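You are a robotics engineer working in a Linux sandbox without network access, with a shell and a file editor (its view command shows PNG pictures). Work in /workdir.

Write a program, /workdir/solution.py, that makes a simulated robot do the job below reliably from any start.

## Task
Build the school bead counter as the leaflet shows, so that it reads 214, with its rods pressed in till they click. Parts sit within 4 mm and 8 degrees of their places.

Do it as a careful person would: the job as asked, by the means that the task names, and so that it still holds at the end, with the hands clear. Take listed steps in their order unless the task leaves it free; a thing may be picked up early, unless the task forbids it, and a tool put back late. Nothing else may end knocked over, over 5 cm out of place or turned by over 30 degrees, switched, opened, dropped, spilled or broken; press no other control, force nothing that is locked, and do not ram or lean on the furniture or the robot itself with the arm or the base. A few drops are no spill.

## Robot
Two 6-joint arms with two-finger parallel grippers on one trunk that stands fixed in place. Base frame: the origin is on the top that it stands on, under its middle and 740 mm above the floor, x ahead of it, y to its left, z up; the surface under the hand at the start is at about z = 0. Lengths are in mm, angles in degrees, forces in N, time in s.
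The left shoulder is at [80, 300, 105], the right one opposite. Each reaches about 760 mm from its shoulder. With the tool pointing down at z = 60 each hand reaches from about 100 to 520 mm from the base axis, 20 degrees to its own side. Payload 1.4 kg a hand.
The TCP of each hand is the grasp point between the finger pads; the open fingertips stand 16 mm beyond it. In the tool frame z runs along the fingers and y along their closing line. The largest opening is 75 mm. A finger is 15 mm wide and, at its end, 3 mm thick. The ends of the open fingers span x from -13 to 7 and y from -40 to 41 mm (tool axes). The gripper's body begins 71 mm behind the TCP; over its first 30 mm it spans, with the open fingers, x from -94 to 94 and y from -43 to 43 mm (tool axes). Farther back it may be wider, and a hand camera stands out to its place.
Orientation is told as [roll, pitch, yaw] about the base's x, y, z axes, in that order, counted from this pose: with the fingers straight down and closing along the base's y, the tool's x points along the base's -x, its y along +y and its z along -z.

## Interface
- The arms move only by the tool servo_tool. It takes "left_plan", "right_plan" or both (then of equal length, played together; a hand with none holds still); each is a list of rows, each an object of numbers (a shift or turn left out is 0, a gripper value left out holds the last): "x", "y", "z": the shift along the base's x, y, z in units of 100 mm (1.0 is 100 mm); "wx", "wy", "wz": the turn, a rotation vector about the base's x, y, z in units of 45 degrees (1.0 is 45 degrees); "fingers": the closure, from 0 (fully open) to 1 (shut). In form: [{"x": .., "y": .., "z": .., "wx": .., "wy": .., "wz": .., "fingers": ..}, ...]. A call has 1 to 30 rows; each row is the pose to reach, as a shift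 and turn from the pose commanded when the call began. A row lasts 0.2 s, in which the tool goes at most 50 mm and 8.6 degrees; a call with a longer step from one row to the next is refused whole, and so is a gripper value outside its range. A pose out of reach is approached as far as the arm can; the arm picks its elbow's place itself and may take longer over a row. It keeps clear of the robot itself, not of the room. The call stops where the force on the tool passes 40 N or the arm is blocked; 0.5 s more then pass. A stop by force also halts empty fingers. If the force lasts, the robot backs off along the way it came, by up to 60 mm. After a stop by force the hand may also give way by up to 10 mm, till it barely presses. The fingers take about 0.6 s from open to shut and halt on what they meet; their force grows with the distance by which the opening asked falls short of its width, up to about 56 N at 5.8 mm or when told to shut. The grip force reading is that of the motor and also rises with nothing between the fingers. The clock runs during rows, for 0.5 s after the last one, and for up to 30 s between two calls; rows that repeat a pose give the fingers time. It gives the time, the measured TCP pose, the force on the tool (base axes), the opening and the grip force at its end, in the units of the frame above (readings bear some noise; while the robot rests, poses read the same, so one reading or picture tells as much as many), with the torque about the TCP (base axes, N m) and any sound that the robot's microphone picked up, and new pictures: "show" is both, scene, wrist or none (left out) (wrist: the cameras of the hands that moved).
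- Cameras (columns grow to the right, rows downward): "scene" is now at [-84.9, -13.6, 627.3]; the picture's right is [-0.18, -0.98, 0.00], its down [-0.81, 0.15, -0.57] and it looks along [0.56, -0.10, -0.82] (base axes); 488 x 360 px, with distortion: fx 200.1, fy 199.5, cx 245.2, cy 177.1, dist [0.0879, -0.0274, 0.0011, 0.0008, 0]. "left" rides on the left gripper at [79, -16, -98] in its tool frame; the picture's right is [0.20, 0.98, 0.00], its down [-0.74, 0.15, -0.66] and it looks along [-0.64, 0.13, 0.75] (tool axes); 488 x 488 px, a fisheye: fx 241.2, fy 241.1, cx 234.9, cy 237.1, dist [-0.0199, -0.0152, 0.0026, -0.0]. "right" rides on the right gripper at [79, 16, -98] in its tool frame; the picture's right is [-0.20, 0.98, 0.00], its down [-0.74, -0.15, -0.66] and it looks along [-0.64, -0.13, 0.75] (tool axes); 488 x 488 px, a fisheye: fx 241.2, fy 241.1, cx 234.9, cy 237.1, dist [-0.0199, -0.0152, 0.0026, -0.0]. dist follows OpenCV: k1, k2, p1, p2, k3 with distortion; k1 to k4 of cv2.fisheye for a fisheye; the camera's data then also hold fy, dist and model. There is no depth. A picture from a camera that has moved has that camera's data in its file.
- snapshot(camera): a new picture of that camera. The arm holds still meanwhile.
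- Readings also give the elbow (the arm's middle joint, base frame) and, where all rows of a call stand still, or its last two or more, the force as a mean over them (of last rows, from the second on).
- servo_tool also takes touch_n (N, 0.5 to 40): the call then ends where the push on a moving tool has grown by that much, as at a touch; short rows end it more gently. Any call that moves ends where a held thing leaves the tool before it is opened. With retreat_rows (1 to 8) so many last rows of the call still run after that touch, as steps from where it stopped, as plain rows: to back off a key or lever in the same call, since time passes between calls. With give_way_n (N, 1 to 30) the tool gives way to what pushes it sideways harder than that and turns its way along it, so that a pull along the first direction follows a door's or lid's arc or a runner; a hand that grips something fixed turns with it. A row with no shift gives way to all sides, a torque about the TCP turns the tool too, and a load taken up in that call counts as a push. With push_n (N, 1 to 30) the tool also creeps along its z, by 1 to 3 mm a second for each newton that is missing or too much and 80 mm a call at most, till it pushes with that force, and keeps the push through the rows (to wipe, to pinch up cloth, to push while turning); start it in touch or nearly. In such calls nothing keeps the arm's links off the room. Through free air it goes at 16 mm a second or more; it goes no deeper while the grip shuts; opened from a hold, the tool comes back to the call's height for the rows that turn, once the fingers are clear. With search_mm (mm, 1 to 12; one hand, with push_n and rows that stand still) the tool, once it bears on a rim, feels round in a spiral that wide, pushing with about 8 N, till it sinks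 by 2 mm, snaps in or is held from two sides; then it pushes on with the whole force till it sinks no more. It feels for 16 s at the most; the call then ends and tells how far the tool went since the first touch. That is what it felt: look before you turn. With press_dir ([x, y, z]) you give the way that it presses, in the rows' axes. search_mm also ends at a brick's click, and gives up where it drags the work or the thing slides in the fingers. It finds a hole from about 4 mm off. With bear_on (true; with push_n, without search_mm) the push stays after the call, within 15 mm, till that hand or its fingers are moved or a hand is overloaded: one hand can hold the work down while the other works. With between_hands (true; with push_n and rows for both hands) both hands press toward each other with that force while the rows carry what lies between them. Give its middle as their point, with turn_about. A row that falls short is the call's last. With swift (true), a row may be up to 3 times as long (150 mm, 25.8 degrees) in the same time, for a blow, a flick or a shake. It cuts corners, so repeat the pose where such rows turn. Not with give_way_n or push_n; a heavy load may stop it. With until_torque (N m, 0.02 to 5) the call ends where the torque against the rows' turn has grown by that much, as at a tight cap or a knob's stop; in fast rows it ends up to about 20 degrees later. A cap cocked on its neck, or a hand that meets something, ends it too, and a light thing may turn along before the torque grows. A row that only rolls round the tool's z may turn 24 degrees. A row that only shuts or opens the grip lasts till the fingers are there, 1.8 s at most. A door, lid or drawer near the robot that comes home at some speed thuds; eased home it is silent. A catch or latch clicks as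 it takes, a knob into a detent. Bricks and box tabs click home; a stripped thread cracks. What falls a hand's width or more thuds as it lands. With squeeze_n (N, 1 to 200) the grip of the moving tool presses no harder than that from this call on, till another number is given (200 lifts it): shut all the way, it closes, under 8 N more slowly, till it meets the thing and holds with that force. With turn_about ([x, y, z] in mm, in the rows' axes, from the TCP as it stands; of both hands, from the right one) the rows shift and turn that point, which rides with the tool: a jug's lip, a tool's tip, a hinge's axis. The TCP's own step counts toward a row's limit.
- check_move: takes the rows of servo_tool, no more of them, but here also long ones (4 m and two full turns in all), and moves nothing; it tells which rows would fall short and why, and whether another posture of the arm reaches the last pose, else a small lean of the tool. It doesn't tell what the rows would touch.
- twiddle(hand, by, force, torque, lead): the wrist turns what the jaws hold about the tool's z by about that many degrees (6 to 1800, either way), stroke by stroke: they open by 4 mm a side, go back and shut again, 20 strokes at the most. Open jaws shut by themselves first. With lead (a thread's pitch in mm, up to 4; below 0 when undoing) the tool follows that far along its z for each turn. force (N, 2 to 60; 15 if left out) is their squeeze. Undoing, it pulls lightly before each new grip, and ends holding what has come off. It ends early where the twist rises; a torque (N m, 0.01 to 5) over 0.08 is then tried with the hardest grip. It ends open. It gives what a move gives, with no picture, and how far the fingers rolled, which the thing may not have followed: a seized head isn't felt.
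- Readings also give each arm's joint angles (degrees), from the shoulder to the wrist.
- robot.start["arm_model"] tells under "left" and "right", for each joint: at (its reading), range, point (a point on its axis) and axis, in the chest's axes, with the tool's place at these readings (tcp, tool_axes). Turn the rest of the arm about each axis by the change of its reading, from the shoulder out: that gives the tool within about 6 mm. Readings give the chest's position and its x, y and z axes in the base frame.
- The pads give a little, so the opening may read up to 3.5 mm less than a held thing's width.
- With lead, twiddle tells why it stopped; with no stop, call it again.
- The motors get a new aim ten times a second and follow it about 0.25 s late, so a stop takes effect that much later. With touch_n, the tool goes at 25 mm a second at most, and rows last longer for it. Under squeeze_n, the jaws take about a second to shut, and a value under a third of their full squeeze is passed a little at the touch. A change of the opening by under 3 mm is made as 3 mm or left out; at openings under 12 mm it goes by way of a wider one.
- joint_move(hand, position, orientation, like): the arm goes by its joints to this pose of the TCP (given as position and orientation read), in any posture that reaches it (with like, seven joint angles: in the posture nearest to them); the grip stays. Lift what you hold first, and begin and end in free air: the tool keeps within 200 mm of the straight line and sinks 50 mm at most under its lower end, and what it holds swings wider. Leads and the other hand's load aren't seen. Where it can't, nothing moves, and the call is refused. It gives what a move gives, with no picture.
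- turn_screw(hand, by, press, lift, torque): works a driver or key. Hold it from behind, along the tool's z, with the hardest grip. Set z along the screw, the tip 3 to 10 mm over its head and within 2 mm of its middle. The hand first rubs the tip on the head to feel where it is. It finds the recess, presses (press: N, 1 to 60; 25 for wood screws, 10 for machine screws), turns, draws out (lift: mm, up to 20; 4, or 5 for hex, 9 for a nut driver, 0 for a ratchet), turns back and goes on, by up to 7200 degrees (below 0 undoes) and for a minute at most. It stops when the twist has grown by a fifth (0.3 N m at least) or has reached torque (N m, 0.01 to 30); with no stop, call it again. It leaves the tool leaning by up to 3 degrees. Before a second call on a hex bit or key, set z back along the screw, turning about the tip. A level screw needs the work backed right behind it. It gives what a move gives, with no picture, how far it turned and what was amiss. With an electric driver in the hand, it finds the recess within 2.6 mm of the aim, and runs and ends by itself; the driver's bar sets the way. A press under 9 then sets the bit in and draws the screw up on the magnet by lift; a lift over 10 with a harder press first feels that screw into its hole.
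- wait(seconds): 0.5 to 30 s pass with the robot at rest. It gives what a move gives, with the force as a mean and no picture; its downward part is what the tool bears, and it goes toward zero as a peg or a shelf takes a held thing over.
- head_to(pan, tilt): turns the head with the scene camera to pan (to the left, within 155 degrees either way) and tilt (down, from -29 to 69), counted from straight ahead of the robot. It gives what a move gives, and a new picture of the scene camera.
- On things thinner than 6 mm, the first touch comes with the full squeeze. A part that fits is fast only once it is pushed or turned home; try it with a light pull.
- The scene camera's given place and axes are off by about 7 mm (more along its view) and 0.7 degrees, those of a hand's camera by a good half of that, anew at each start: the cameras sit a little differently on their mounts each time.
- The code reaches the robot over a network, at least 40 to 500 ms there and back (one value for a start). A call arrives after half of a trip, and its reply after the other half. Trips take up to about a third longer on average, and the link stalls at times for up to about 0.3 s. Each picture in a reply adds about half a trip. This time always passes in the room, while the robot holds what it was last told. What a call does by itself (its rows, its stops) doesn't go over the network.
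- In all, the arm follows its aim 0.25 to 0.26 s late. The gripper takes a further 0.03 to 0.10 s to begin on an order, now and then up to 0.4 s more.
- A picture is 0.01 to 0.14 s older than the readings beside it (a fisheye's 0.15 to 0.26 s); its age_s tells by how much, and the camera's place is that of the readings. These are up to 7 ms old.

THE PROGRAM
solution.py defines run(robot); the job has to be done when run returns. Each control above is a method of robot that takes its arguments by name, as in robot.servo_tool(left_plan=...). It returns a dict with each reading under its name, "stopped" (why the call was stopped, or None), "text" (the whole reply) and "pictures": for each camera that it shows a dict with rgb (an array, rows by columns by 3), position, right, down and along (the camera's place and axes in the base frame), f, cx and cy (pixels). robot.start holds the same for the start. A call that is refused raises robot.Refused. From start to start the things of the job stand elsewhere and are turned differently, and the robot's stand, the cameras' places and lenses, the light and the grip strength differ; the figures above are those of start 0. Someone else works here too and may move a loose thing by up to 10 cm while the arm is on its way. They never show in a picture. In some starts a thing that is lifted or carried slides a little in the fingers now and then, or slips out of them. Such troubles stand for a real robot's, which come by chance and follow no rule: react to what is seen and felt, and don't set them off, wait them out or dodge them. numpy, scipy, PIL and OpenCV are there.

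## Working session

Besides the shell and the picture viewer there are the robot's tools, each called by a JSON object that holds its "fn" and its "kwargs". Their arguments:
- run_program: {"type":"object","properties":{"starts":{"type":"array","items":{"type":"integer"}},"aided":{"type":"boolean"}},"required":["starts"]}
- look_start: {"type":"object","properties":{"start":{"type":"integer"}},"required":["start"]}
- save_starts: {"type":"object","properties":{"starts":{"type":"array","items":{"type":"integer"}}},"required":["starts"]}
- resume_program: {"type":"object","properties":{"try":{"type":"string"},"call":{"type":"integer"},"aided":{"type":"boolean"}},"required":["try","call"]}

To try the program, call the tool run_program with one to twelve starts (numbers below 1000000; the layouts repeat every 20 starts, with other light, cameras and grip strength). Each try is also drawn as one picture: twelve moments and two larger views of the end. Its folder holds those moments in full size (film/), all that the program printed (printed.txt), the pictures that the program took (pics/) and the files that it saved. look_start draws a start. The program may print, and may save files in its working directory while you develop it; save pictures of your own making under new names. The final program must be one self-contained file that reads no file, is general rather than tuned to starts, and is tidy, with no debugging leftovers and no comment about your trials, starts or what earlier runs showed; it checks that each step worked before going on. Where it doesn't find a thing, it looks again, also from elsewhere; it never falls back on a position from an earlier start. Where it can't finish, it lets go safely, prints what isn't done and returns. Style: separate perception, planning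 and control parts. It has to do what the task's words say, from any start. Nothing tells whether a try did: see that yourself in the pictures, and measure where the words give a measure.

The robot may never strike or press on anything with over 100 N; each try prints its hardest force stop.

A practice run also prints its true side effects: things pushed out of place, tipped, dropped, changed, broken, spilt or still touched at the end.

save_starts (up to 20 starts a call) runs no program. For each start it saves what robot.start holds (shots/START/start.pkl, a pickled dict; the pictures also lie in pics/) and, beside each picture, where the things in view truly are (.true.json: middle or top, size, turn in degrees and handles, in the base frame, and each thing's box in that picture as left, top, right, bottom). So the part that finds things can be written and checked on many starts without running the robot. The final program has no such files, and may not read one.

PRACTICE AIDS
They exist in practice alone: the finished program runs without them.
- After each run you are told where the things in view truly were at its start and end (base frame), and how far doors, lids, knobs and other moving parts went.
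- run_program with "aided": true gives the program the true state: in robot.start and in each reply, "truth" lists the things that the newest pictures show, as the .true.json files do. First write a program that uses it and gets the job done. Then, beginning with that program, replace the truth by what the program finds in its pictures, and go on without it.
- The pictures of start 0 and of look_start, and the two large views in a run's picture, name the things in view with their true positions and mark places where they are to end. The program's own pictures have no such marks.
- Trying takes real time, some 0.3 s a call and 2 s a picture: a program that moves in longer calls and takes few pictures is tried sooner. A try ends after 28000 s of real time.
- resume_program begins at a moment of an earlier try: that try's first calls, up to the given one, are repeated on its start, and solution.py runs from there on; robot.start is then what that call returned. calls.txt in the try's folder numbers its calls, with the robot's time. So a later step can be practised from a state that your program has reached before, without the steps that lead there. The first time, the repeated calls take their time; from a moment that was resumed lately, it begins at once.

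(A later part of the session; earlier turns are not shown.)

{"fn": "run_program", "kwargs": {"starts": [139,136,129,134,140,143,146,130,133,131,141,142], "aided": true}}

```text
start 139: the program ran to its end; ended at 545 s after 402 calls; force stops 0; side effects: none; picture: runs/026_start139/film.png
truly, at the start (base frame, mm): bead counter base middle [190.0, -97.0, 15.0], turned -136.0 degrees; red bead middle [120.0, 193.0, 7.0], turned 124.0 degrees; red bead middle [185.0, 102.0, 11.0], turned -90.0 degrees; yellow bead middle [185.0, 150.0, 11.0], turned -90.0 degrees; green bead middle [243.0, 235.0, 11.0], turned -177.0 degrees; green bead middle [168.0, 283.0, 7.0], turned 100.0 degrees; green bead middle [241.0, 126.0, 11.0], turned -90.0 degrees; green bead middle [241.0, 78.0, 11.0], turned -90.0 degrees; blue top rail middle [191.0, -340.0, 13.0], turned -90.0 degrees; wooden counter rod middle [263.0, -285.0, 81.0], turned -90.0 degrees; wooden counter rod middle [263.0, -340.0, 81.0], turned -90.0 degrees; wooden counter rod middle [263.0, -395.0, 81.0], turned -90.0 degrees; teal t-shirt middle [277.0, 419.0, 37.0], its own corners (two of the hem, then the upper outer ends) [[277.0, 339.0, 2.0], [266.0, 413.0, 1.0], [371.0, 468.0, 1.0], [194.0, 365.0, 1.0]], the middle of its top edge [291.0, 503.0, 5.0], 19% lying open; white rod tray middle [223.0, -340.0, 15.0], turned -90.0 degrees; white bead tray middle [213.0, 150.0, 7.0], turned -90.0 degrees; bead counter leaflet middle [553.0, -82.0, 133.0], turned -90.0 degrees
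truly, at the end (base frame, mm): bead counter base middle [190.0, -97.0, 15.0], turned -136.0 degrees; red bead middle [234.0, -55.0, 50.0], turned 52.0 degrees; yellow bead middle [190.0, -97.0, 37.0], turned -61.0 degrees; green bead middle [147.0, -139.0, 63.0], turned 134.0 degrees; green bead middle [147.0, -139.0, 76.0], turned 59.0 degrees; green bead middle [147.0, -139.0, 50.0], turned -61.0 degrees; blue top rail middle [190.0, -98.0, 159.0], turned 45.0 degrees; wooden counter rod middle [233.0, -55.0, 85.0], turned -31.0 degrees; wooden counter rod middle [190.0, -97.0, 85.0], turned -16.0 degrees; wooden counter rod middle [147.0, -139.0, 85.0], turned -1.0 degrees; teal t-shirt middle [277.0, 419.0, 37.0], its own corners (two of the hem, then the upper outer ends) [[277.0, 339.0, 2.0], [266.0, 413.0, 1.0], [371.0, 468.0, 1.0], [194.0, 365.0, 1.0]], the middle of its top edge [291.0, 503.0, 5.0], 19% lying open; blue shorts middle [282.0, -609.0, 32.0], its own corners (two of the hem, then the upper outer ends) [[246.0, -648.0, 1.0], [362.0, -622.0, 1.0], [316.0, -574.0, 4.0], [284.0, -551.0, 1.0]], the middle of its top edge [311.0, -505.0, 20.0], 23% lying open; white rod tray middle [223.0, -340.0, 15.0], turned -90.0 degrees; sealed plug carton middle [578.0, 525.0, 45.0], turned -84.0 degrees; white bead tray middle [213.0, 150.0, 7.0], turned -90.0 degrees; sealed clamp carton middle [568.0, -725.0, 55.0], turned -99.0 degrees
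[333] threading a green bead: the right hand doesn't get to its place
[399] The bead counter is built and reads 214.
calls 403 pics 75 cpu 87

start 136: the program ran to its end; ended at 864 s after 955 calls; force stops 0; side effects: none; picture: runs/026_start136/film.png
truly, at the start (base frame, mm): bead counter base middle [246.0, -85.0, 15.0], turned -32.0 degrees; red bead middle [121.0, 163.0, 7.0], turned 12.0 degrees; red bead middle [185.0, 102.0, 11.0], turned -90.0 degrees; yellow bead middle [185.0, 150.0, 11.0], turned -90.0 degrees; green bead middle [151.0, 287.0, 7.0], turned -170.0 degrees; green bead middle [241.0, 174.0, 11.0], turned -90.0 degrees; green bead middle [241.0, 126.0, 11.0], turned -90.0 degrees; green bead middle [241.0, 78.0, 11.0], turned -90.0 degrees; blue top rail middle [186.0, -348.0, 13.0], turned -90.0 degrees; wooden counter rod middle [258.0, -293.0, 81.0], turned -90.0 degrees; wooden counter rod middle [258.0, -348.0, 81.0], turned -90.0 degrees; wooden counter rod middle [258.0, -403.0, 81.0], turned -90.0 degrees; bead counter leaflet middle [521.0, -187.0, 133.0], turned -78.0 degrees; teal t-shirt middle [277.0, 419.0, 37.0], its own corners (two of the hem, then the upper outer ends) [[277.0, 339.0, 2.0], [266.0, 413.0, 1.0], [371.0, 468.0, 1.0], [194.0, 365.0, 1.0]], the middle of its top edge [291.0, 503.0, 5.0], 19% lying open; white rod tray middle [218.0, -348.0, 15.0], turned -90.0 degrees; white bead tray middle [213.0, 150.0, 7.0], turned -90.0 degrees
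truly, at the end (base frame, mm): bead counter base middle [243.0, -88.0, 15.0], turned -29.0 degrees; red bead middle [271.0, -13.0, 7.0], turned -151.0 degrees; red bead middle [190.0, -59.0, 37.0], turned -89.0 degrees; yellow bead middle [185.0, 150.0, 11.0], turned -90.0 degrees; green bead middle [151.0, 287.0, 7.0], turned -170.0 degrees; green bead middle [241.0, 174.0, 11.0], turned -90.0 degrees; green bead middle [241.0, 126.0, 11.0], turned -90.0 degrees; green bead middle [241.0, 78.0, 11.0], turned -90.0 degrees; blue top rail middle [186.0, -347.0, 13.0], turned -90.0 degrees; wooden counter rod middle [190.0, -60.0, 85.0], turned -29.0 degrees; wooden counter rod middle [243.0, -88.0, 85.0], turned -29.0 degrees; wooden counter rod middle [295.0, -117.0, 85.0], turned -14.0 degrees; teal t-shirt middle [277.0, 419.0, 37.0], its own corners (two of the hem, then the upper outer ends) [[277.0, 339.0, 2.0], [266.0, 413.0, 1.0], [371.0, 468.0, 1.0], [194.0, 365.0, 1.0]], the middle of its top edge [291.0, 503.0, 5.0], 19% lying open; blue shorts middle [282.0, -609.0, 32.0], its own corners (two of the hem, then the upper outer ends) [[246.0, -648.0, 1.0], [362.0, -622.0, 1.0], [316.0, -574.0, 4.0], [284.0, -551.0, 1.0]], the middle of its top edge [311.0, -505.0, 20.0], 23% lying open; white rod tray middle [218.0, -347.0, 15.0], turned -90.0 degrees; sealed plug carton middle [578.0, 525.0, 45.0], turned -84.0 degrees
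[127] threading a red bead: the red bead lies otherwise than planned
[367] threading a red bead: the left arm is held up
[616] threading a red bead: there is no way to grip the red bead
[767] threading a red bead: the right arm was stopped: stopped in row 11 (right hand): the arm was blocked (hand on the robot's body); the commanded pose is now the measured one
[786] threading a red bead: the red bead or its seat has shifted
[840] threading a red bead: the red bead or its seat has shifted
[847] threading a red bead: the right arm is held up
[940] threading a red bead: the red bead doesn't go in
[940] Not done: threading a red bead, and the steps after it.
calls 956 pics 68 cpu 219

start 129: the program ran to its end; ended at 553 s after 448 calls; force stops 0; side effects: none; picture: runs/026_start129/film.png
truly, at the start (base frame, mm): bead counter base middle [242.0, -103.0, 15.0], turned -36.0 degrees; red bead middle [120.0, 227.0, 7.0], turned 55.0 degrees; red bead middle [185.0, 102.0, 11.0], turned -90.0 degrees; yellow bead middle [185.0, 150.0, 11.0], turned -90.0 degrees; green bead middle [241.0, 222.0, 11.0], turned -90.0 degrees; green bead middle [248.0, 277.0, 7.0], turned 137.0 degrees; green bead middle [241.0, 126.0, 11.0], turned -90.0 degrees; green bead middle [241.0, 78.0, 11.0], turned -90.0 degrees; blue top rail middle [207.0, -334.0, 13.0], turned -77.0 degrees; wooden counter rod middle [263.0, -285.0, 81.0], turned -90.0 degrees; wooden counter rod middle [263.0, -340.0, 81.0], turned -90.0 degrees; wooden counter rod middle [263.0, -395.0, 81.0], turned -90.0 degrees; teal t-shirt middle [277.0, 419.0, 37.0], its own corners (two of the hem, then the upper outer ends) [[277.0, 339.0, 2.0], [266.0, 413.0, 1.0], [371.0, 468.0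, 1.0], [194.0, 365.0, 1.0]], the middle of its top edge [291.0, 503.0, 5.0], 19% lying open; white rod tray middle [223.0, -340.0, 15.0], turned -90.0 degrees; bead counter leaflet middle [540.0, -88.0, 133.0], turned -88.0 degrees; white bead tray middle [213.0, 150.0, 7.0], turned -90.0 degrees
truly, at the end (base frame, mm): bead counter base middle [242.0, -103.0, 15.0], turned -36.0 degrees; red bead middle [194.0, -67.0, 50.0], turned -43.0 degrees; red bead middle [194.0, -67.0, 37.0], turned -111.0 degrees; yellow bead middle [242.0, -103.0, 37.0], turned -82.0 degrees; green bead middle [291.0, -137.0, 76.0], turned 84.0 degrees; green bead middle [291.0, -137.0, 50.0], turned -82.0 degrees; green bead middle [291.0, -137.0, 37.0], turned -96.0 degrees; blue top rail middle [241.0, -103.0, 159.0], turned 145.0 degrees; wooden counter rod middle [193.0, -67.0, 85.0], turned -37.0 degrees; wooden counter rod middle [242.0, -103.0, 85.0], turned -21.0 degrees; wooden counter rod middle [291.0, -137.0, 85.0], turned -22.0 degrees; teal t-shirt middle [277.0, 419.0, 37.0], its own corners (two of the hem, then the upper outer ends) [[277.0, 339.0, 2.0], [266.0, 413.0, 1.0], [371.0, 468.0, 1.0], [194.0, 365.0, 1.0]], the middle of its top edge [291.0, 503.0, 5.0], 19% lying open; blue shorts middle [282.0, -609.0, 32.0], its own corners (two of the hem, then the upper outer ends) [[246.0, -648.0, 1.0], [362.0, -622.0, 1.0], [316.0, -574.0, 4.0], [284.0, -551.0, 1.0]], the middle of its top edge [311.0, -505.0, 20.0], 23% lying open; white rod tray middle [223.0, -340.0, 15.0], turned -90.0 degrees; sealed plug carton middle [578.0, 525.0, 45.0], turned -84.0 degrees; white bead tray middle [214.0, 149.0, 7.0], turned -90.0 degrees
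[445] The bead counter is built and reads 214.
calls 449 pics 74 cpu 99

start 134: the program ran to its end; ended at 459 s after 309 calls; force stops 0; side effects: none; picture: runs/026_start134/film.png
truly, at the start (base frame, mm): bead counter base middle [282.0, -141.0, 15.0], turned -87.0 degrees; red bead middle [235.0, 148.0, 11.0], turned -90.0 degrees; red bead middle [235.0, 52.0, 11.0], turned -90.0 degrees; yellow bead middle [178.0, 176.0, 7.0], turned 161.0 degrees; green bead middle [291.0, 172.0, 11.0], turned -90.0 degrees; green bead middle [291.0, 124.0, 11.0], turned -90.0 degrees; green bead middle [291.0, 76.0, 11.0], turned -90.0 degrees; green bead middle [291.0, 28.0, 11.0], turned -90.0 degrees; blue top rail middle [244.0, -398.0, 13.0], turned -88.0 degrees; wooden counter rod middle [314.0, -340.0, 81.0], turned -88.0 degrees; wooden counter rod middle [316.0, -395.0, 81.0], turned -88.0 degrees; wooden counter rod middle [318.0, -450.0, 81.0], turned -88.0 degrees; teal t-shirt middle [327.0, 369.0, 37.0], its own corners (two of the hem, then the upper outer ends) [[327.0, 289.0, 2.0], [316.0, 363.0, 1.0], [421.0, 418.0, 1.0], [244.0, 315.0, 1.0]], the middle of its top edge [341.0, 453.0, 5.0], 19% lying open; white rod tray middle [276.0, -397.0, 15.0], turned -88.0 degrees; bead counter leaflet middle [617.0, -149.0, 133.0], turned -88.0 degrees; white bead tray middle [263.0, 100.0, 7.0], turned -90.0 degrees
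truly, at the end (base frame, mm): bead counter base middle [282.0, -141.0, 15.0], turned -87.0 degrees; red bead middle [279.0, -81.0, 50.0], turned -72.0 degrees; red bead middle [279.0, -81.0, 37.0], turned -72.0 degrees; yellow bead middle [282.0, -141.0, 37.0], turned 95.0 degrees; green bead middle [285.0, -201.0, 76.0], turned -117.0 degrees; green bead middle [286.0, -201.0, 63.0], turned -117.0 degrees; green bead middle [286.0, -201.0, 50.0], turned -117.0 degrees; green bead middle [286.0, -201.0, 37.0], turned -117.0 degrees; blue top rail middle [281.0, -142.0, 159.0], turned 93.0 degrees; wooden counter rod middle [278.0, -81.0, 85.0], turned -27.0 degrees; wooden counter rod middle [282.0, -141.0, 85.0], turned -42.0 degrees; wooden counter rod middle [286.0, -202.0, 85.0], turned -42.0 degrees; teal t-shirt middle [327.0, 369.0, 37.0], its own corners (two of the hem, then the upper outer ends) [[327.0, 289.0, 2.0], [316.0, 363.0, 1.0], [421.0, 418.0, 1.0], [244.0, 315.0, 1.0]], the middle of its top edge [341.0, 453.0, 5.0], 19% lying open; white rod tray middle [276.0, -396.0, 15.0], turned -88.0 degrees; blue shorts middle [332.0, -659.0, 32.0], its own corners (two of the hem, then the upper outer ends) [[296.0, -698.0, 1.0], [412.0, -672.0, 1.0], [366.0, -624.0, 4.0], [334.0, -601.0, 1.0]], the middle of its top edge [361.0, -555.0, 20.0], 23% lying open; sealed plug carton middle [628.0, 475.0, 45.0], turned -84.0 degrees
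[307] The bead counter is built and reads 214.
calls 310 pics 71 cpu 72

start 140: the program ran to its end; ended at 569 s after 320 calls; force stops 0; side effects: none; picture: runs/026_start140/film.png
truly, at the start (base frame, mm): bead counter base middle [239.0, -201.0, 15.0], turned -23.0 degrees; red bead middle [119.0, 154.0, 7.0], turned -70.0 degrees; red bead middle [185.0, 2.0, 11.0], turned -90.0 degrees; yellow bead middle [200.0, 182.0, 7.0], turned 8.0 degrees; green bead middle [257.0, 179.0, 7.0], turned -72.0 degrees; green bead middle [176.0, 101.0, 11.0], turned 90.0 degrees; green bead middle [241.0, 26.0, 11.0], turned -90.0 degrees; green bead middle [241.0, -22.0, 11.0], turned -90.0 degrees; blue top rail middle [188.0, -428.0, 13.0], turned -88.0 degrees; wooden counter rod middle [258.0, -370.0, 81.0], turned -88.0 degrees; wooden counter rod middle [260.0, -425.0, 81.0], turned -88.0 degrees; wooden counter rod middle [262.0, -480.0, 81.0], turned -88.0 degrees; blue shorts middle [282.0, -709.0, 32.0], its own corners (two of the hem, then the upper outer ends) [[246.0, -748.0, 1.0], [362.0, -722.0, 1.0], [316.0, -674.0, 4.0], [284.0, -651.0, 1.0]], the middle of its top edge [311.0, -605.0, 20.0], 23% lying open; teal t-shirt middle [277.0, 320.0, 36.0], its own corners (two of the hem, then the upper outer ends) [[277.0, 239.0, 2.0], [266.0, 313.0, 1.0], [371.0, 368.0, 1.0], [194.0, 265.0, 1.0]], the middle of its top edge [291.0, 403.0, 5.0], 19% lying open; white rod tray middle [220.0, -427.0, 15.0], turned -88.0 degrees; sealed plug carton middle [578.0, 425.0, 45.0], turned -84.0 degrees
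truly, at the end (base frame, mm): bead counter base middle [239.0, -201.0, 15.0], turned -23.0 degrees; red bead middle [183.0, -179.0, 50.0], turned 180.0 degrees; red bead middle [183.0, -179.0, 37.0], turned 172.0 degrees; yellow bead middle [239.0, -202.0, 37.0], turned -60.0 degrees; green bead middle [294.0, -225.0, 76.0], turned -141.0 degrees; green bead middle [294.0, -225.0, 63.0], turned 113.0 degrees; green bead middle [294.0, -225.0, 50.0], turned -97.0 degrees; green bead middle [294.0, -225.0, 37.0], turned -113.0 degrees; blue top rail middle [237.0, -201.0, 159.0], turned -22.0 degrees; wooden counter rod middle [182.0, -178.0, 85.0], turned -23.0 degrees; wooden counter rod middle [238.0, -201.0, 85.0], turned -23.0 degrees; wooden counter rod middle [293.0, -224.0, 85.0], turned -22.0 degrees; white rod tray middle [221.0, -427.0, 15.0], turned -88.0 degrees; teal t-shirt middle [277.0, 320.0, 36.0], its own corners (two of the hem, then the upper outer ends) [[277.0, 239.0, 2.0], [266.0, 313.0, 1.0], [371.0, 368.0, 1.0], [194.0, 265.0, 1.0]], the middle of its top edge [291.0, 403.0, 5.0], 19% lying open; blue shorts middle [282.0, -709.0, 32.0], its own corners (two of the hem, then the upper outer ends) [[246.0, -748.0, 1.0], [362.0, -722.0, 1.0], [316.0, -674.0, 4.0], [284.0, -651.0, 1.0]], the middle of its top edge [311.0, -605.0, 20.0], 23% lying open; sealed plug carton middle [578.0, 425.0, 45.0], turned -84.0 degrees
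[318] The bead counter is built and reads 214.
calls 321 pics 72 cpu 63

start 143: the program ran to its end; ended at 520 s after 353 calls; force stops 0; side effects: none; picture: runs/026_start143/film.png
truly, at the start (base frame, mm): bead counter base middle [234.0, -47.0, 15.0], turned 178.0 degrees; red bead middle [117.0, 221.0, 7.0], turned 39.0 degrees; red bead middle [185.0, 152.0, 11.0], turned -90.0 degrees; yellow bead middle [185.0, 200.0, 11.0], turned -90.0 degrees; green bead middle [194.0, 332.0, 7.0], turned 145.0 degrees; green bead middle [183.0, 261.0, 11.0], turned -167.0 degrees; green bead middle [241.0, 176.0, 11.0], turned -90.0 degrees; green bead middle [241.0, 128.0, 11.0], turned -90.0 degrees; blue top rail middle [194.0, -264.0, 13.0], turned 73.0 degrees; wooden counter rod middle [260.0, -224.0, 81.0], turned -86.0 degrees; wooden counter rod middle [264.0, -279.0, 81.0], turned -86.0 degrees; wooden counter rod middle [268.0, -334.0, 81.0], turned -85.0 degrees; white rod tray middle [224.0, -282.0, 15.0], turned -86.0 degrees; teal t-shirt middle [277.0, 469.0, 37.0], its own corners (two of the hem, then the upper outer ends) [[277.0, 389.0, 2.0], [266.0, 463.0, 1.0], [371.0, 518.0, 1.0], [194.0, 415.0, 1.0]], the middle of its top edge [291.0, 553.0, 5.0], 19% lying open; bead counter leaflet middle [519.0, 90.0, 133.0], turned -83.0 degrees; white bead tray middle [213.0, 200.0, 7.0], turned -90.0 degrees
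truly, at the end (base frame, mm): bead counter base middle [234.0, -47.0, 15.0], turned 178.0 degrees; red bead middle [294.0, -49.0, 50.0], turned -38.0 degrees; red bead middle [294.0, -50.0, 37.0], turned -92.0 degrees; yellow bead middle [234.0, -47.0, 37.0], turned -62.0 degrees; green bead middle [174.0, -45.0, 76.0], turned 139.0 degrees; green bead middle [174.0, -45.0, 63.0], turned 177.0 degrees; green bead middle [174.0, -45.0, 50.0], turned -62.0 degrees; green bead middle [174.0, -45.0, 37.0], turned -92.0 degrees; blue top rail middle [232.0, -47.0, 159.0], turned -2.0 degrees; wooden counter rod middle [173.0, -45.0, 85.0], turned -48.0 degrees; wooden counter rod middle [233.0, -47.0, 85.0], turned -32.0 degrees; wooden counter rod middle [293.0, -50.0, 85.0], turned -31.0 degrees; teal t-shirt middle [277.0, 469.0, 37.0], its own corners (two of the hem, then the upper outer ends) [[277.0, 389.0, 2.0], [266.0, 463.0, 1.0], [371.0, 518.0, 1.0], [194.0, 415.0, 1.0]], the middle of its top edge [291.0, 553.0, 5.0], 19% lying open; blue shorts middle [282.0, -559.0, 32.0], its own corners (two of the hem, then the upper outer ends) [[246.0, -598.0, 1.0], [362.0, -572.0, 1.0], [316.0, -524.0, 4.0], [284.0, -501.0, 1.0]], the middle of its top edge [311.0, -455.0, 20.0], 23% lying open; white rod tray middle [224.0, -281.0, 15.0], turned -86.0 degrees; white bead tray middle [216.0, 198.0, 7.0], turned -89.0 degrees
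[350] The bead counter is built and reads 214.
calls 354 pics 71 cpu 72

start 146: the program ran to its end; ended at 610 s after 348 calls; force stops 0; side effects: none; picture: runs/026_start146/film.png
truly, at the start (base frame, mm): bead counter base middle [231.0, -130.0, 15.0], turned 103.0 degrees; red bead middle [185.0, 148.0, 11.0], turned -90.0 degrees; red bead middle [185.0, 52.0, 11.0], turned -90.0 degrees; yellow bead middle [129.0, 237.0, 7.0], turned -131.0 degrees; green bead middle [241.0, 172.0, 11.0], turned -90.0 degrees; green bead middle [241.0, 124.0, 11.0], turned -90.0 degrees; green bead middle [241.0, 76.0, 11.0], turned -90.0 degrees; green bead middle [241.0, 28.0, 11.0], turned -90.0 degrees; blue top rail middle [188.0, -369.0, 13.0], turned -102.0 degrees; wooden counter rod middle [269.0, -330.0, 81.0], turned -102.0 degrees; wooden counter rod middle [258.0, -384.0, 81.0], turned -102.0 degrees; wooden counter rod middle [246.0, -437.0, 81.0], turned -102.0 degrees; teal t-shirt middle [277.0, 369.0, 37.0], its own corners (two of the hem, then the upper outer ends) [[277.0, 289.0, 2.0], [266.0, 363.0, 1.0], [371.0, 418.0, 1.0], [194.0, 315.0, 1.0]], the middle of its top edge [291.0, 453.0, 5.0], 19% lying open; white rod tray middle [219.0, -375.0, 15.0], turned -102.0 degrees; blue shorts middle [282.0, -659.0, 32.0], its own corners (two of the hem, then the upper outer ends) [[246.0, -698.0, 1.0], [362.0, -672.0, 1.0], [316.0, -624.0, 4.0], [284.0, -601.0, 1.0]], the middle of its top edge [311.0, -555.0, 20.0], 23% lying open; sealed plug carton middle [578.0, 475.0, 45.0], turned -84.0 degrees
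truly, at the end (base frame, mm): bead counter base middle [231.0, -130.0, 15.0], turned 103.0 degrees; red bead middle [243.0, -189.0, 50.0], turned -93.0 degrees; red bead middle [243.0, -189.0, 37.0], turned 147.0 degrees; yellow bead middle [231.0, -130.0, 37.0], turned 178.0 degrees; green bead middle [218.0, -71.0, 76.0], turned -78.0 degrees; green bead middle [218.0, -72.0, 63.0], turned -77.0 degrees; green bead middle [218.0, -71.0, 50.0], turned -77.0 degrees; green bead middle [218.0, -71.0, 37.0], turned -78.0 degrees; blue top rail middle [231.0, -131.0, 159.0], turned 103.0 degrees; wooden counter rod middle [218.0, -72.0, 85.0], turned -33.0 degrees; wooden counter rod middle [231.0, -130.0, 85.0], turned -31.0 degrees; wooden counter rod middle [244.0, -189.0, 85.0], turned -32.0 degrees; teal t-shirt middle [277.0, 369.0, 37.0], its own corners (two of the hem, then the upper outer ends) [[277.0, 289.0, 2.0], [266.0, 363.0, 1.0], [371.0, 418.0, 1.0], [194.0, 315.0, 1.0]], the middle of its top edge [291.0, 453.0, 5.0], 19% lying open; white rod tray middle [219.0, -375.0, 15.0], turned -102.0 degrees; blue shorts middle [282.0, -659.0, 32.0], its own corners (two of the hem, then the upper outer ends) [[246.0, -698.0, 1.0], [362.0, -672.0, 1.0], [316.0, -624.0, 4.0], [284.0, -601.0, 1.0]], the middle of its top edge [311.0, -555.0, 20.0], 23% lying open; sealed plug carton middle [578.0, 475.0, 45.0], turned -84.0 degrees
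[346] The bead counter is built and reads 214.
calls 349 pics 78 cpu 89

start 130: the program ran to its end; ended at 441 s after 332 calls; force stops 0; side effects: none; picture: runs/026_start130/film.png
truly, at the start (base frame, mm): bead counter base middle [246.0, -182.0, 15.0], turned -4.0 degrees; red bead middle [131.0, 47.0, 7.0], turned 27.0 degrees; red bead middle [185.0, 2.0, 11.0], turned -90.0 degrees; yellow bead middle [250.0, 180.0, 7.0], turned 30.0 degrees; green bead middle [185.0, 185.0, 7.0], turned 10.0 degrees; green bead middle [241.0, 74.0, 11.0], turned -90.0 degrees; green bead middle [241.0, 26.0, 11.0], turned -90.0 degrees; green bead middle [241.0, -22.0, 11.0], turned -90.0 degrees; blue top rail middle [187.0, -422.0, 13.0], turned -91.0 degrees; wooden counter rod middle [261.0, -369.0, 81.0], turned -91.0 degrees; wooden counter rod middle [259.0, -424.0, 81.0], turned -91.0 degrees; wooden counter rod middle [258.0, -479.0, 81.0], turned -91.0 degrees; teal t-shirt middle [277.0, 320.0, 36.0], its own corners (two of the hem, then the upper outer ends) [[277.0, 239.0, 2.0], [266.0, 313.0, 1.0], [371.0, 368.0, 1.0], [194.0, 265.0, 1.0]], the middle of its top edge [291.0, 403.0, 5.0], 19% lying open; bead counter leaflet middle [518.0, -196.0, 133.0], turned -76.0 degrees; sealed plug carton middle [578.0, 425.0, 45.0], turned -84.0 degrees; white rod tray middle [219.0, -423.0, 15.0], turned -91.0 degrees
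truly, at the end (base frame, mm): bead counter base middle [246.0, -182.0, 15.0], turned -4.0 degrees; red bead middle [186.0, -177.0, 50.0], turned -101.0 degrees; red bead middle [186.0, -177.0, 37.0], turned -94.0 degrees; yellow bead middle [246.0, -182.0, 37.0], turned -50.0 degrees; green bead middle [306.0, -186.0, 76.0], turned -41.0 degrees; green bead middle [306.0, -185.0, 63.0], turned -93.0 degrees; green bead middle [306.0, -186.0, 50.0], turned -110.0 degrees; green bead middle [306.0, -186.0, 37.0], turned -110.0 degrees; blue top rail middle [245.0, -180.0, 159.0], turned -4.0 degrees; wooden counter rod middle [185.0, -177.0, 85.0], turned -35.0 degrees; wooden counter rod middle [246.0, -181.0, 85.0], turned -34.0 degrees; wooden counter rod middle [306.0, -185.0, 85.0], turned -19.0 degrees; white rod tray middle [220.0, -423.0, 15.0], turned -91.0 degrees; teal t-shirt middle [277.0, 320.0, 36.0], its own corners (two of the hem, then the upper outer ends) [[277.0, 239.0, 2.0], [266.0, 313.0, 1.0], [371.0, 368.0, 1.0], [194.0, 265.0, 1.0]], the middle of its top edge [291.0, 403.0, 5.0], 19% lying open; blue shorts middle [282.0, -709.0, 32.0], its own corners (two of the hem, then the upper outer ends) [[246.0, -748.0, 1.0], [362.0, -722.0, 1.0], [316.0, -674.0, 4.0], [284.0, -651.0, 1.0]], the middle of its top edge [311.0, -605.0, 20.0], 23% lying open; sealed plug carton middle [578.0, 425.0, 45.0], turned -84.0 degrees
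[330] The bead counter is built and reads 214.
calls 333 pics 72 cpu 66

start 133: the program ran to its end; ended at 507 s after 377 calls; force stops 0; side effects: none; picture: runs/026_start133/film.png
truly, at the start (base frame, mm): bead counter base middle [285.0, -204.0, 15.0], turned 41.0 degrees; red bead middle [201.0, 182.0, 7.0], turned -5.0 degrees; red bead middle [235.0, 2.0, 11.0], turned -90.0 degrees; yellow bead middle [235.0, 50.0, 11.0], turned -90.0 degrees; green bead middle [166.0, 73.0, 7.0], turned -50.0 degrees; green bead middle [298.0, 184.0, 7.0], turned -89.0 degrees; green bead middle [291.0, 26.0, 11.0], turned -90.0 degrees; green bead middle [291.0, -22.0, 11.0], turned -90.0 degrees; blue top rail middle [234.0, -435.0, 13.0], turned -87.0 degrees; wooden counter rod middle [303.0, -376.0, 81.0], turned -87.0 degrees; wooden counter rod middle [306.0, -431.0, 81.0], turned -87.0 degrees; wooden counter rod middle [309.0, -486.0, 81.0], turned -87.0 degrees; teal t-shirt middle [327.0, 320.0, 36.0], its own corners (two of the hem, then the upper outer ends) [[327.0, 239.0, 2.0], [316.0, 313.0, 1.0], [421.0, 368.0, 1.0], [244.0, 265.0, 1.0]], the middle of its top edge [341.0, 403.0, 5.0], 19% lying open; blue shorts middle [332.0, -709.0, 32.0], its own corners (two of the hem, then the upper outer ends) [[296.0, -748.0, 1.0], [412.0, -722.0, 1.0], [366.0, -674.0, 4.0], [334.0, -651.0, 1.0]], the middle of its top edge [361.0, -605.0, 20.0], 23% lying open; white rod tray middle [266.0, -433.0, 15.0], turned -87.0 degrees; sealed plug carton middle [628.0, 425.0, 45.0], turned -84.0 degrees
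truly, at the end (base frame, mm): bead counter base middle [285.0, -204.0, 15.0], turned 41.0 degrees; red bead middle [239.0, -244.0, 50.0], turned -114.0 degrees; red bead middle [239.0, -244.0, 37.0], turned -124.0 degrees; yellow bead middle [285.0, -204.0, 37.0], turned -93.0 degrees; green bead middle [330.0, -164.0, 63.0], turned -173.0 degrees; green bead middle [329.0, -164.0, 76.0], turned -152.0 degrees; green bead middle [329.0, -164.0, 50.0], turned -93.0 degrees; green bead middle [330.0, -164.0, 37.0], turned -108.0 degrees; blue top rail middle [284.0, -205.0, 159.0], turned 42.0 degrees; wooden counter rod middle [329.0, -165.0, 85.0], turned -49.0 degrees; wooden counter rod middle [285.0, -204.0, 85.0], turned -34.0 degrees; wooden counter rod middle [239.0, -244.0, 85.0], turned -34.0 degrees; white rod tray middle [266.0, -433.0, 15.0], turned -87.0 degrees; teal t-shirt middle [327.0, 320.0, 36.0], its own corners (two of the hem, then the upper outer ends) [[327.0, 239.0, 2.0], [316.0, 313.0, 1.0], [421.0, 368.0, 1.0], [244.0, 265.0, 1.0]], the middle of its top edge [341.0, 403.0, 5.0], 19% lying open; blue shorts middle [332.0, -709.0, 32.0], its own corners (two of the hem, then the upper outer ends) [[296.0, -748.0, 1.0], [412.0, -722.0, 1.0], [366.0, -674.0, 4.0], [334.0, -651.0, 1.0]], the middle of its top edge [361.0, -605.0, 20.0], 23% lying open; sealed plug carton middle [628.0, 425.0, 45.0], turned -84.0 degrees
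[149] threading a red bead: the right hand doesn't get to its place
[375] The bead counter is built and reads 214.
calls 378 pics 82 cpu 73

start 131: the program ran to its end; ended at 467 s after 314 calls; force stops 0; side effects: none; picture: runs/026_start131/film.png
truly, at the start (base frame, mm): bead counter base middle [247.0, -127.0, 15.0], turned 83.0 degrees; red bead middle [175.0, 140.0, 7.0], turned -85.0 degrees; red bead middle [235.0, 52.0, 11.0], turned -90.0 degrees; yellow bead middle [277.0, 229.0, 7.0], turned 111.0 degrees; green bead middle [291.0, 172.0, 11.0], turned -90.0 degrees; green bead middle [221.0, 231.0, 7.0], turned 107.0 degrees; green bead middle [291.0, 76.0, 11.0], turned -90.0 degrees; green bead middle [291.0, 28.0, 11.0], turned -90.0 degrees; blue top rail middle [268.0, -388.0, 13.0], turned -101.0 degrees; wooden counter rod middle [316.0, -334.0, 81.0], turned -95.0 degrees; wooden counter rod middle [311.0, -388.0, 81.0], turned -95.0 degrees; wooden counter rod middle [307.0, -443.0, 81.0], turned -95.0 degrees; teal t-shirt middle [327.0, 369.0, 37.0], its own corners (two of the hem, then the upper outer ends) [[327.0, 289.0, 2.0], [316.0, 363.0, 1.0], [421.0, 418.0, 1.0], [244.0, 315.0, 1.0]], the middle of its top edge [341.0, 453.0, 5.0], 19% lying open; white rod tray middle [272.0, -385.0, 15.0], turned -95.0 degrees; bead counter leaflet middle [558.0, -140.0, 133.0], turned -91.0 degrees; white bead tray middle [263.0, 100.0, 7.0], turned -90.0 degrees
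truly, at the end (base frame, mm): bead counter base middle [247.0, -127.0, 15.0], turned 83.0 degrees; red bead middle [240.0, -187.0, 50.0], turned -46.0 degrees; red bead middle [240.0, -186.0, 37.0], turned -81.0 degrees; yellow bead middle [248.0, -127.0, 37.0], turned 57.0 degrees; green bead middle [255.0, -68.0, 63.0], turned -81.0 degrees; green bead middle [254.0, -68.0, 76.0], turned 87.0 degrees; green bead middle [254.0, -67.0, 50.0], turned -66.0 degrees; green bead middle [254.0, -67.0, 37.0], turned -81.0 degrees; blue top rail middle [248.0, -126.0, 159.0], turned 81.0 degrees; wooden counter rod middle [255.0, -67.0, 85.0], turned -37.0 degrees; wooden counter rod middle [247.0, -127.0, 85.0], turned -36.0 degrees; wooden counter rod middle [239.0, -186.0, 85.0], turned -21.0 degrees; teal t-shirt middle [327.0, 369.0, 37.0], its own corners (two of the hem, then the upper outer ends) [[327.0, 289.0, 2.0], [316.0, 363.0, 1.0], [421.0, 418.0, 1.0], [244.0, 315.0, 1.0]], the middle of its top edge [341.0, 453.0, 5.0], 19% lying open; white rod tray middle [272.0, -385.0, 15.0], turned -95.0 degrees; blue shorts middle [332.0, -659.0, 32.0], its own corners (two of the hem, then the upper outer ends) [[296.0, -698.0, 1.0], [412.0, -672.0, 1.0], [366.0, -624.0, 4.0], [334.0, -601.0, 1.0]], the middle of its top edge [361.0, -555.0, 20.0], 23% lying open; sealed plug carton middle [628.0, 475.0, 45.0], turned -84.0 degrees
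[311] The bead counter is built and reads 214.
calls 315 pics 72 cpu 65

start 141: the program ran to its end; ended at 497 s after 332 calls; force stops 0; side effects: none; picture: runs/026_start141/film.png
truly, at the start (base frame, mm): bead counter base middle [291.0, -162.0, 15.0], turned -124.0 degrees; red bead middle [307.0, 227.0, 7.0], turned -118.0 degrees; red bead middle [311.0, 72.0, 11.0], turned 0.0 degrees; yellow bead middle [263.0, 72.0, 11.0], turned 0.0 degrees; green bead middle [183.0, 232.0, 7.0], turned -27.0 degrees; green bead middle [239.0, 128.0, 11.0], turned 0.0 degrees; green bead middle [287.0, 128.0, 11.0], turned 0.0 degrees; green bead middle [335.0, 128.0, 11.0], turned 0.0 degrees; blue top rail middle [241.0, -390.0, 13.0], turned -90.0 degrees; wooden counter rod middle [313.0, -335.0, 81.0], turned -90.0 degrees; wooden counter rod middle [313.0, -390.0, 81.0], turned -90.0 degrees; wooden counter rod middle [313.0, -445.0, 81.0], turned -90.0 degrees; teal t-shirt middle [327.0, 369.0, 37.0], its own corners (two of the hem, then the upper outer ends) [[327.0, 289.0, 2.0], [316.0, 363.0, 1.0], [421.0, 418.0, 1.0], [244.0, 315.0, 1.0]], the middle of its top edge [341.0, 453.0, 5.0], 19% lying open; white rod tray middle [273.0, -390.0, 15.0], turned -90.0 degrees; white bead tray middle [263.0, 100.0, 7.0], turned 0.0 degrees; bead counter leaflet middle [562.0, -51.0, 133.0], turned -80.0 degrees
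truly, at the end (base frame, mm): bead counter base middle [291.0, -162.0, 15.0], turned -124.0 degrees; red bead middle [324.0, -112.0, 50.0], turned -136.0 degrees; red bead middle [324.0, -113.0, 37.0], turned -3.0 degrees; yellow bead middle [291.0, -162.0, 37.0], turned -34.0 degrees; green bead middle [259.0, -213.0, 76.0], turned -76.0 degrees; green bead middle [258.0, -213.0, 50.0], turned -19.0 degrees; green bead middle [258.0, -212.0, 63.0], turned -19.0 degrees; blue top rail middle [292.0, -164.0, 159.0], turned 58.0 degrees; wooden counter rod middle [324.0, -112.0, 85.0], turned -34.0 degrees; wooden counter rod middle [292.0, -163.0, 85.0], turned -48.0 degrees; wooden counter rod middle [259.0, -213.0, 85.0], turned -34.0 degrees; teal t-shirt middle [327.0, 369.0, 37.0], its own corners (two of the hem, then the upper outer ends) [[327.0, 289.0, 2.0], [316.0, 363.0, 1.0], [421.0, 418.0, 1.0], [244.0, 315.0, 1.0]], the middle of its top edge [341.0, 453.0, 5.0], 19% lying open; white rod tray middle [273.0, -390.0, 15.0], turned -90.0 degrees; blue shorts middle [332.0, -659.0, 32.0], its own corners (two of the hem, then the upper outer ends) [[296.0, -698.0, 1.0], [412.0, -672.0, 1.0], [366.0, -624.0, 4.0], [334.0, -601.0, 1.0]], the middle of its top edge [361.0, -555.0, 20.0], 23% lying open; sealed plug carton middle [628.0, 475.0, 45.0], turned -84.0 degrees; white bead tray middle [264.0, 99.0, 7.0], turned 0.0 degrees
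[330] The bead counter is built and reads 214.
calls 333 pics 72 cpu 65

start 142: the program ran to its end; ended at 635 s after 359 calls; force stops 0; side effects: none; picture: runs/026_start142/film.png
truly, at the start (base frame, mm): bead counter base middle [191.0, -39.0, 15.0], turned 133.0 degrees; red bead middle [228.0, 276.0, 11.0], turned 29.0 degrees; red bead middle [235.0, 152.0, 11.0], turned -90.0 degrees; yellow bead middle [235.0, 200.0, 11.0], turned -90.0 degrees; green bead middle [169.0, 202.0, 7.0], turned -153.0 degrees; green bead middle [290.0, 244.0, 11.0], turned 81.0 degrees; green bead middle [291.0, 176.0, 11.0], turned -90.0 degrees; green bead middle [291.0, 128.0, 11.0], turned -90.0 degrees; blue top rail middle [241.0, -290.0, 13.0], turned -90.0 degrees; wooden counter rod middle [313.0, -235.0, 81.0], turned -90.0 degrees; wooden counter rod middle [313.0, -290.0, 81.0], turned -88.0 degrees; wooden counter rod middle [313.0, -345.0, 81.0], turned -90.0 degrees; white rod tray middle [273.0, -290.0, 15.0], turned -90.0 degrees; white bead tray middle [263.0, 200.0, 7.0], turned -90.0 degrees; teal t-shirt middle [327.0, 469.0, 37.0], its own corners (two of the hem, then the upper outer ends) [[327.0, 389.0, 2.0], [316.0, 463.0, 1.0], [421.0, 518.0, 1.0], [244.0, 415.0, 1.0]], the middle of its top edge [341.0, 553.0, 5.0], 19% lying open; blue shorts middle [332.0, -559.0, 32.0], its own corners (two of the hem, then the upper outer ends) [[296.0, -598.0, 1.0], [412.0, -572.0, 1.0], [366.0, -524.0, 4.0], [334.0, -501.0, 1.0]], the middle of its top edge [361.0, -455.0, 20.0], 23% lying open
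truly, at the end (base frame, mm): bead counter base middle [191.0, -39.0, 15.0], turned 133.0 degrees; red bead middle [231.0, -83.0, 50.0], turned -79.0 degrees; red bead middle [231.0, -84.0, 37.0], turned -77.0 degrees; yellow bead middle [190.0, -40.0, 37.0], turned -62.0 degrees; green bead middle [150.0, 4.0, 50.0], turned 130.0 degrees; green bead middle [150.0, 5.0, 76.0], turned 19.0 degrees; green bead middle [150.0, 4.0, 63.0], turned -49.0 degrees; green bead middle [149.0, 4.0, 37.0], turned -60.0 degrees; blue top rail middle [191.0, -38.0, 159.0], turned 133.0 degrees; wooden counter rod middle [150.0, 5.0, 85.0], turned -32.0 degrees; wooden counter rod middle [191.0, -39.0, 85.0], turned -29.0 degrees; wooden counter rod middle [232.0, -83.0, 85.0], turned -17.0 degrees; teal t-shirt middle [327.0, 469.0, 37.0], its own corners (two of the hem, then the upper outer ends) [[327.0, 389.0, 2.0], [316.0, 463.0, 1.0], [421.0, 518.0, 1.0], [244.0, 415.0, 1.0]], the middle of its top edge [341.0, 553.0, 5.0], 19% lying open; blue shorts middle [332.0, -559.0, 32.0], its own corners (two of the hem, then the upper outer ends) [[296.0, -598.0, 1.0], [412.0, -572.0, 1.0], [366.0, -524.0, 4.0], [334.0, -501.0, 1.0]], the middle of its top edge [361.0, -455.0, 20.0], 23% lying open; white rod tray middle [273.0, -290.0, 15.0], turned -90.0 degrees; white bead tray middle [263.0, 200.0, 7.0], turned -90.0 degrees
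[322] setting the rail on: the right arm was stopped: stopped in row 5 (right hand): the held thing left the tool; the commanded pose is now the measured one
[356] The bead counter is built and reads 214.
calls 360 pics 87 cpu 84
```

```bash
cd /workdir; wc runs/026_start136/trace.txt; awk -F'[][ ]' '$2>=100 && $2<=400' runs/026_start136/trace.txt | cut -c1-210 | head -150
```

```text
  347  4855 24617 runs/026_start136/trace.txt
[103 171s] grasped 33.0 [-0.2  0.  12.5] [-19.5  -0.  -53.9]
[104 171s] chosen Stance r [206. -55. 178.] L20 d-0 m16 26.5 None rejected 0
[107 178s] look R*98 B98/r88/r90/r91 bt99 R99 Y83 G98 G92 G99 | B [258.9 -82.6  15. ] e[12.9  2.4  0. ] | R [209.4 -51.3 193.3] e[13.4  2.7 -0.7] held [-0.4  0.1  0.3  0.1 -0.1 -0. ]
[109 180s] look R*99 B98/r87/r92/r92 bt98 R99 Y81 G98 G96 G98 | B [258.8 -82.6  15. ] e[12.8  2.4  0. ] | R [208.6 -52.9 184.6] e[13.6  2.1 -0.4] held [-0.5  0.2  0.3  0.1 -0.2 -0. ]
[112 183s] look R*99 B98/r89/r91/r92 bt99 R99 Y85 G99 G98 G98 | B [258.7 -82.5  15. ] e[12.7  2.5  0. ] | R [207.5 -51.3 171.4] e[12.5  2.7 -0.6] held [-0.4  0.2  0.3  0.2 -0.3 -0.1]
[117 191s] push 0 rest [-0.   0.3 -0.5] F [0.1 0.7 0.9] w 33.0
[117 191s] entered [  0.2  -0.4 -15.5]
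[118 193s] push 0 rest [-0.1 -0.7  0.1] F [0.9 0.5 0.1] w 33.0
[122 197s] look B99/r91/r91/r92/R99 bt99 R99 Y81 G99 G94 G99 | R [207.5 -51.2  36.6] e[12.5  2.8 -0.4] seat [-0.1 -0.3  0.1  0.  -0.   0. ]
[122 197s] == threading a red bead
[123 197s] chosen Grip r [137. 162.  19.] L25 d84 m13 77.6 [10.0] rejected 0
[123 197s] PICK red bead r [137. 162.  19.] L25 d84 m13 o 50
[127 209s] look bt99 R!0 R!0 Y90 G!36 G99 G97 R96 | R [115.9 216.3   6.5] e[ 9.9  0.3 -0.5]
[127 209s] PRINT threading a red bead: the red bead lies otherwise than planned
[142 225s] chosen NoneType None None [10.0] rejected 10
[154 225s] chosen NoneType None None [10.0] rejected 12
[254 225s] chosen NoneType None None [10.0] rejected 100
[264 225s] chosen NoneType None None [3.0] rejected 10
[276 225s] chosen NoneType None None [3.0] rejected 12
[362 225s] chosen Drag l [114. 215.  31.] L0 d28 m22 20.2 [3.0] rejected 85
[362 225s] DRAG red bead left [113.8 214.6  31.1] z [ 17.1  29.6 -94. ] x [-86.6  50.   -0. ] way [ -0. -75.   0.]
[366 360s] look B97/r93/r86/r95/R99 bt99 R98 Y98 G99 G65 G98 | R [116.1 216.9   6.5] e[10.1  0.9 -0.5]
[367 362s] TEXT ["left hand out of reach, approached as far as the arm can: row 2 (row 2: the arm would meet the robot's body; short by 7.0 mm and 0.0 degrees)"]
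[367 362s] PRINT threading a red bead: the left arm is held up
[382 375s] chosen NoneType None None [10.0] rejected 10
[394 375s] chosen NoneType None None [10.0] rejected 12
```

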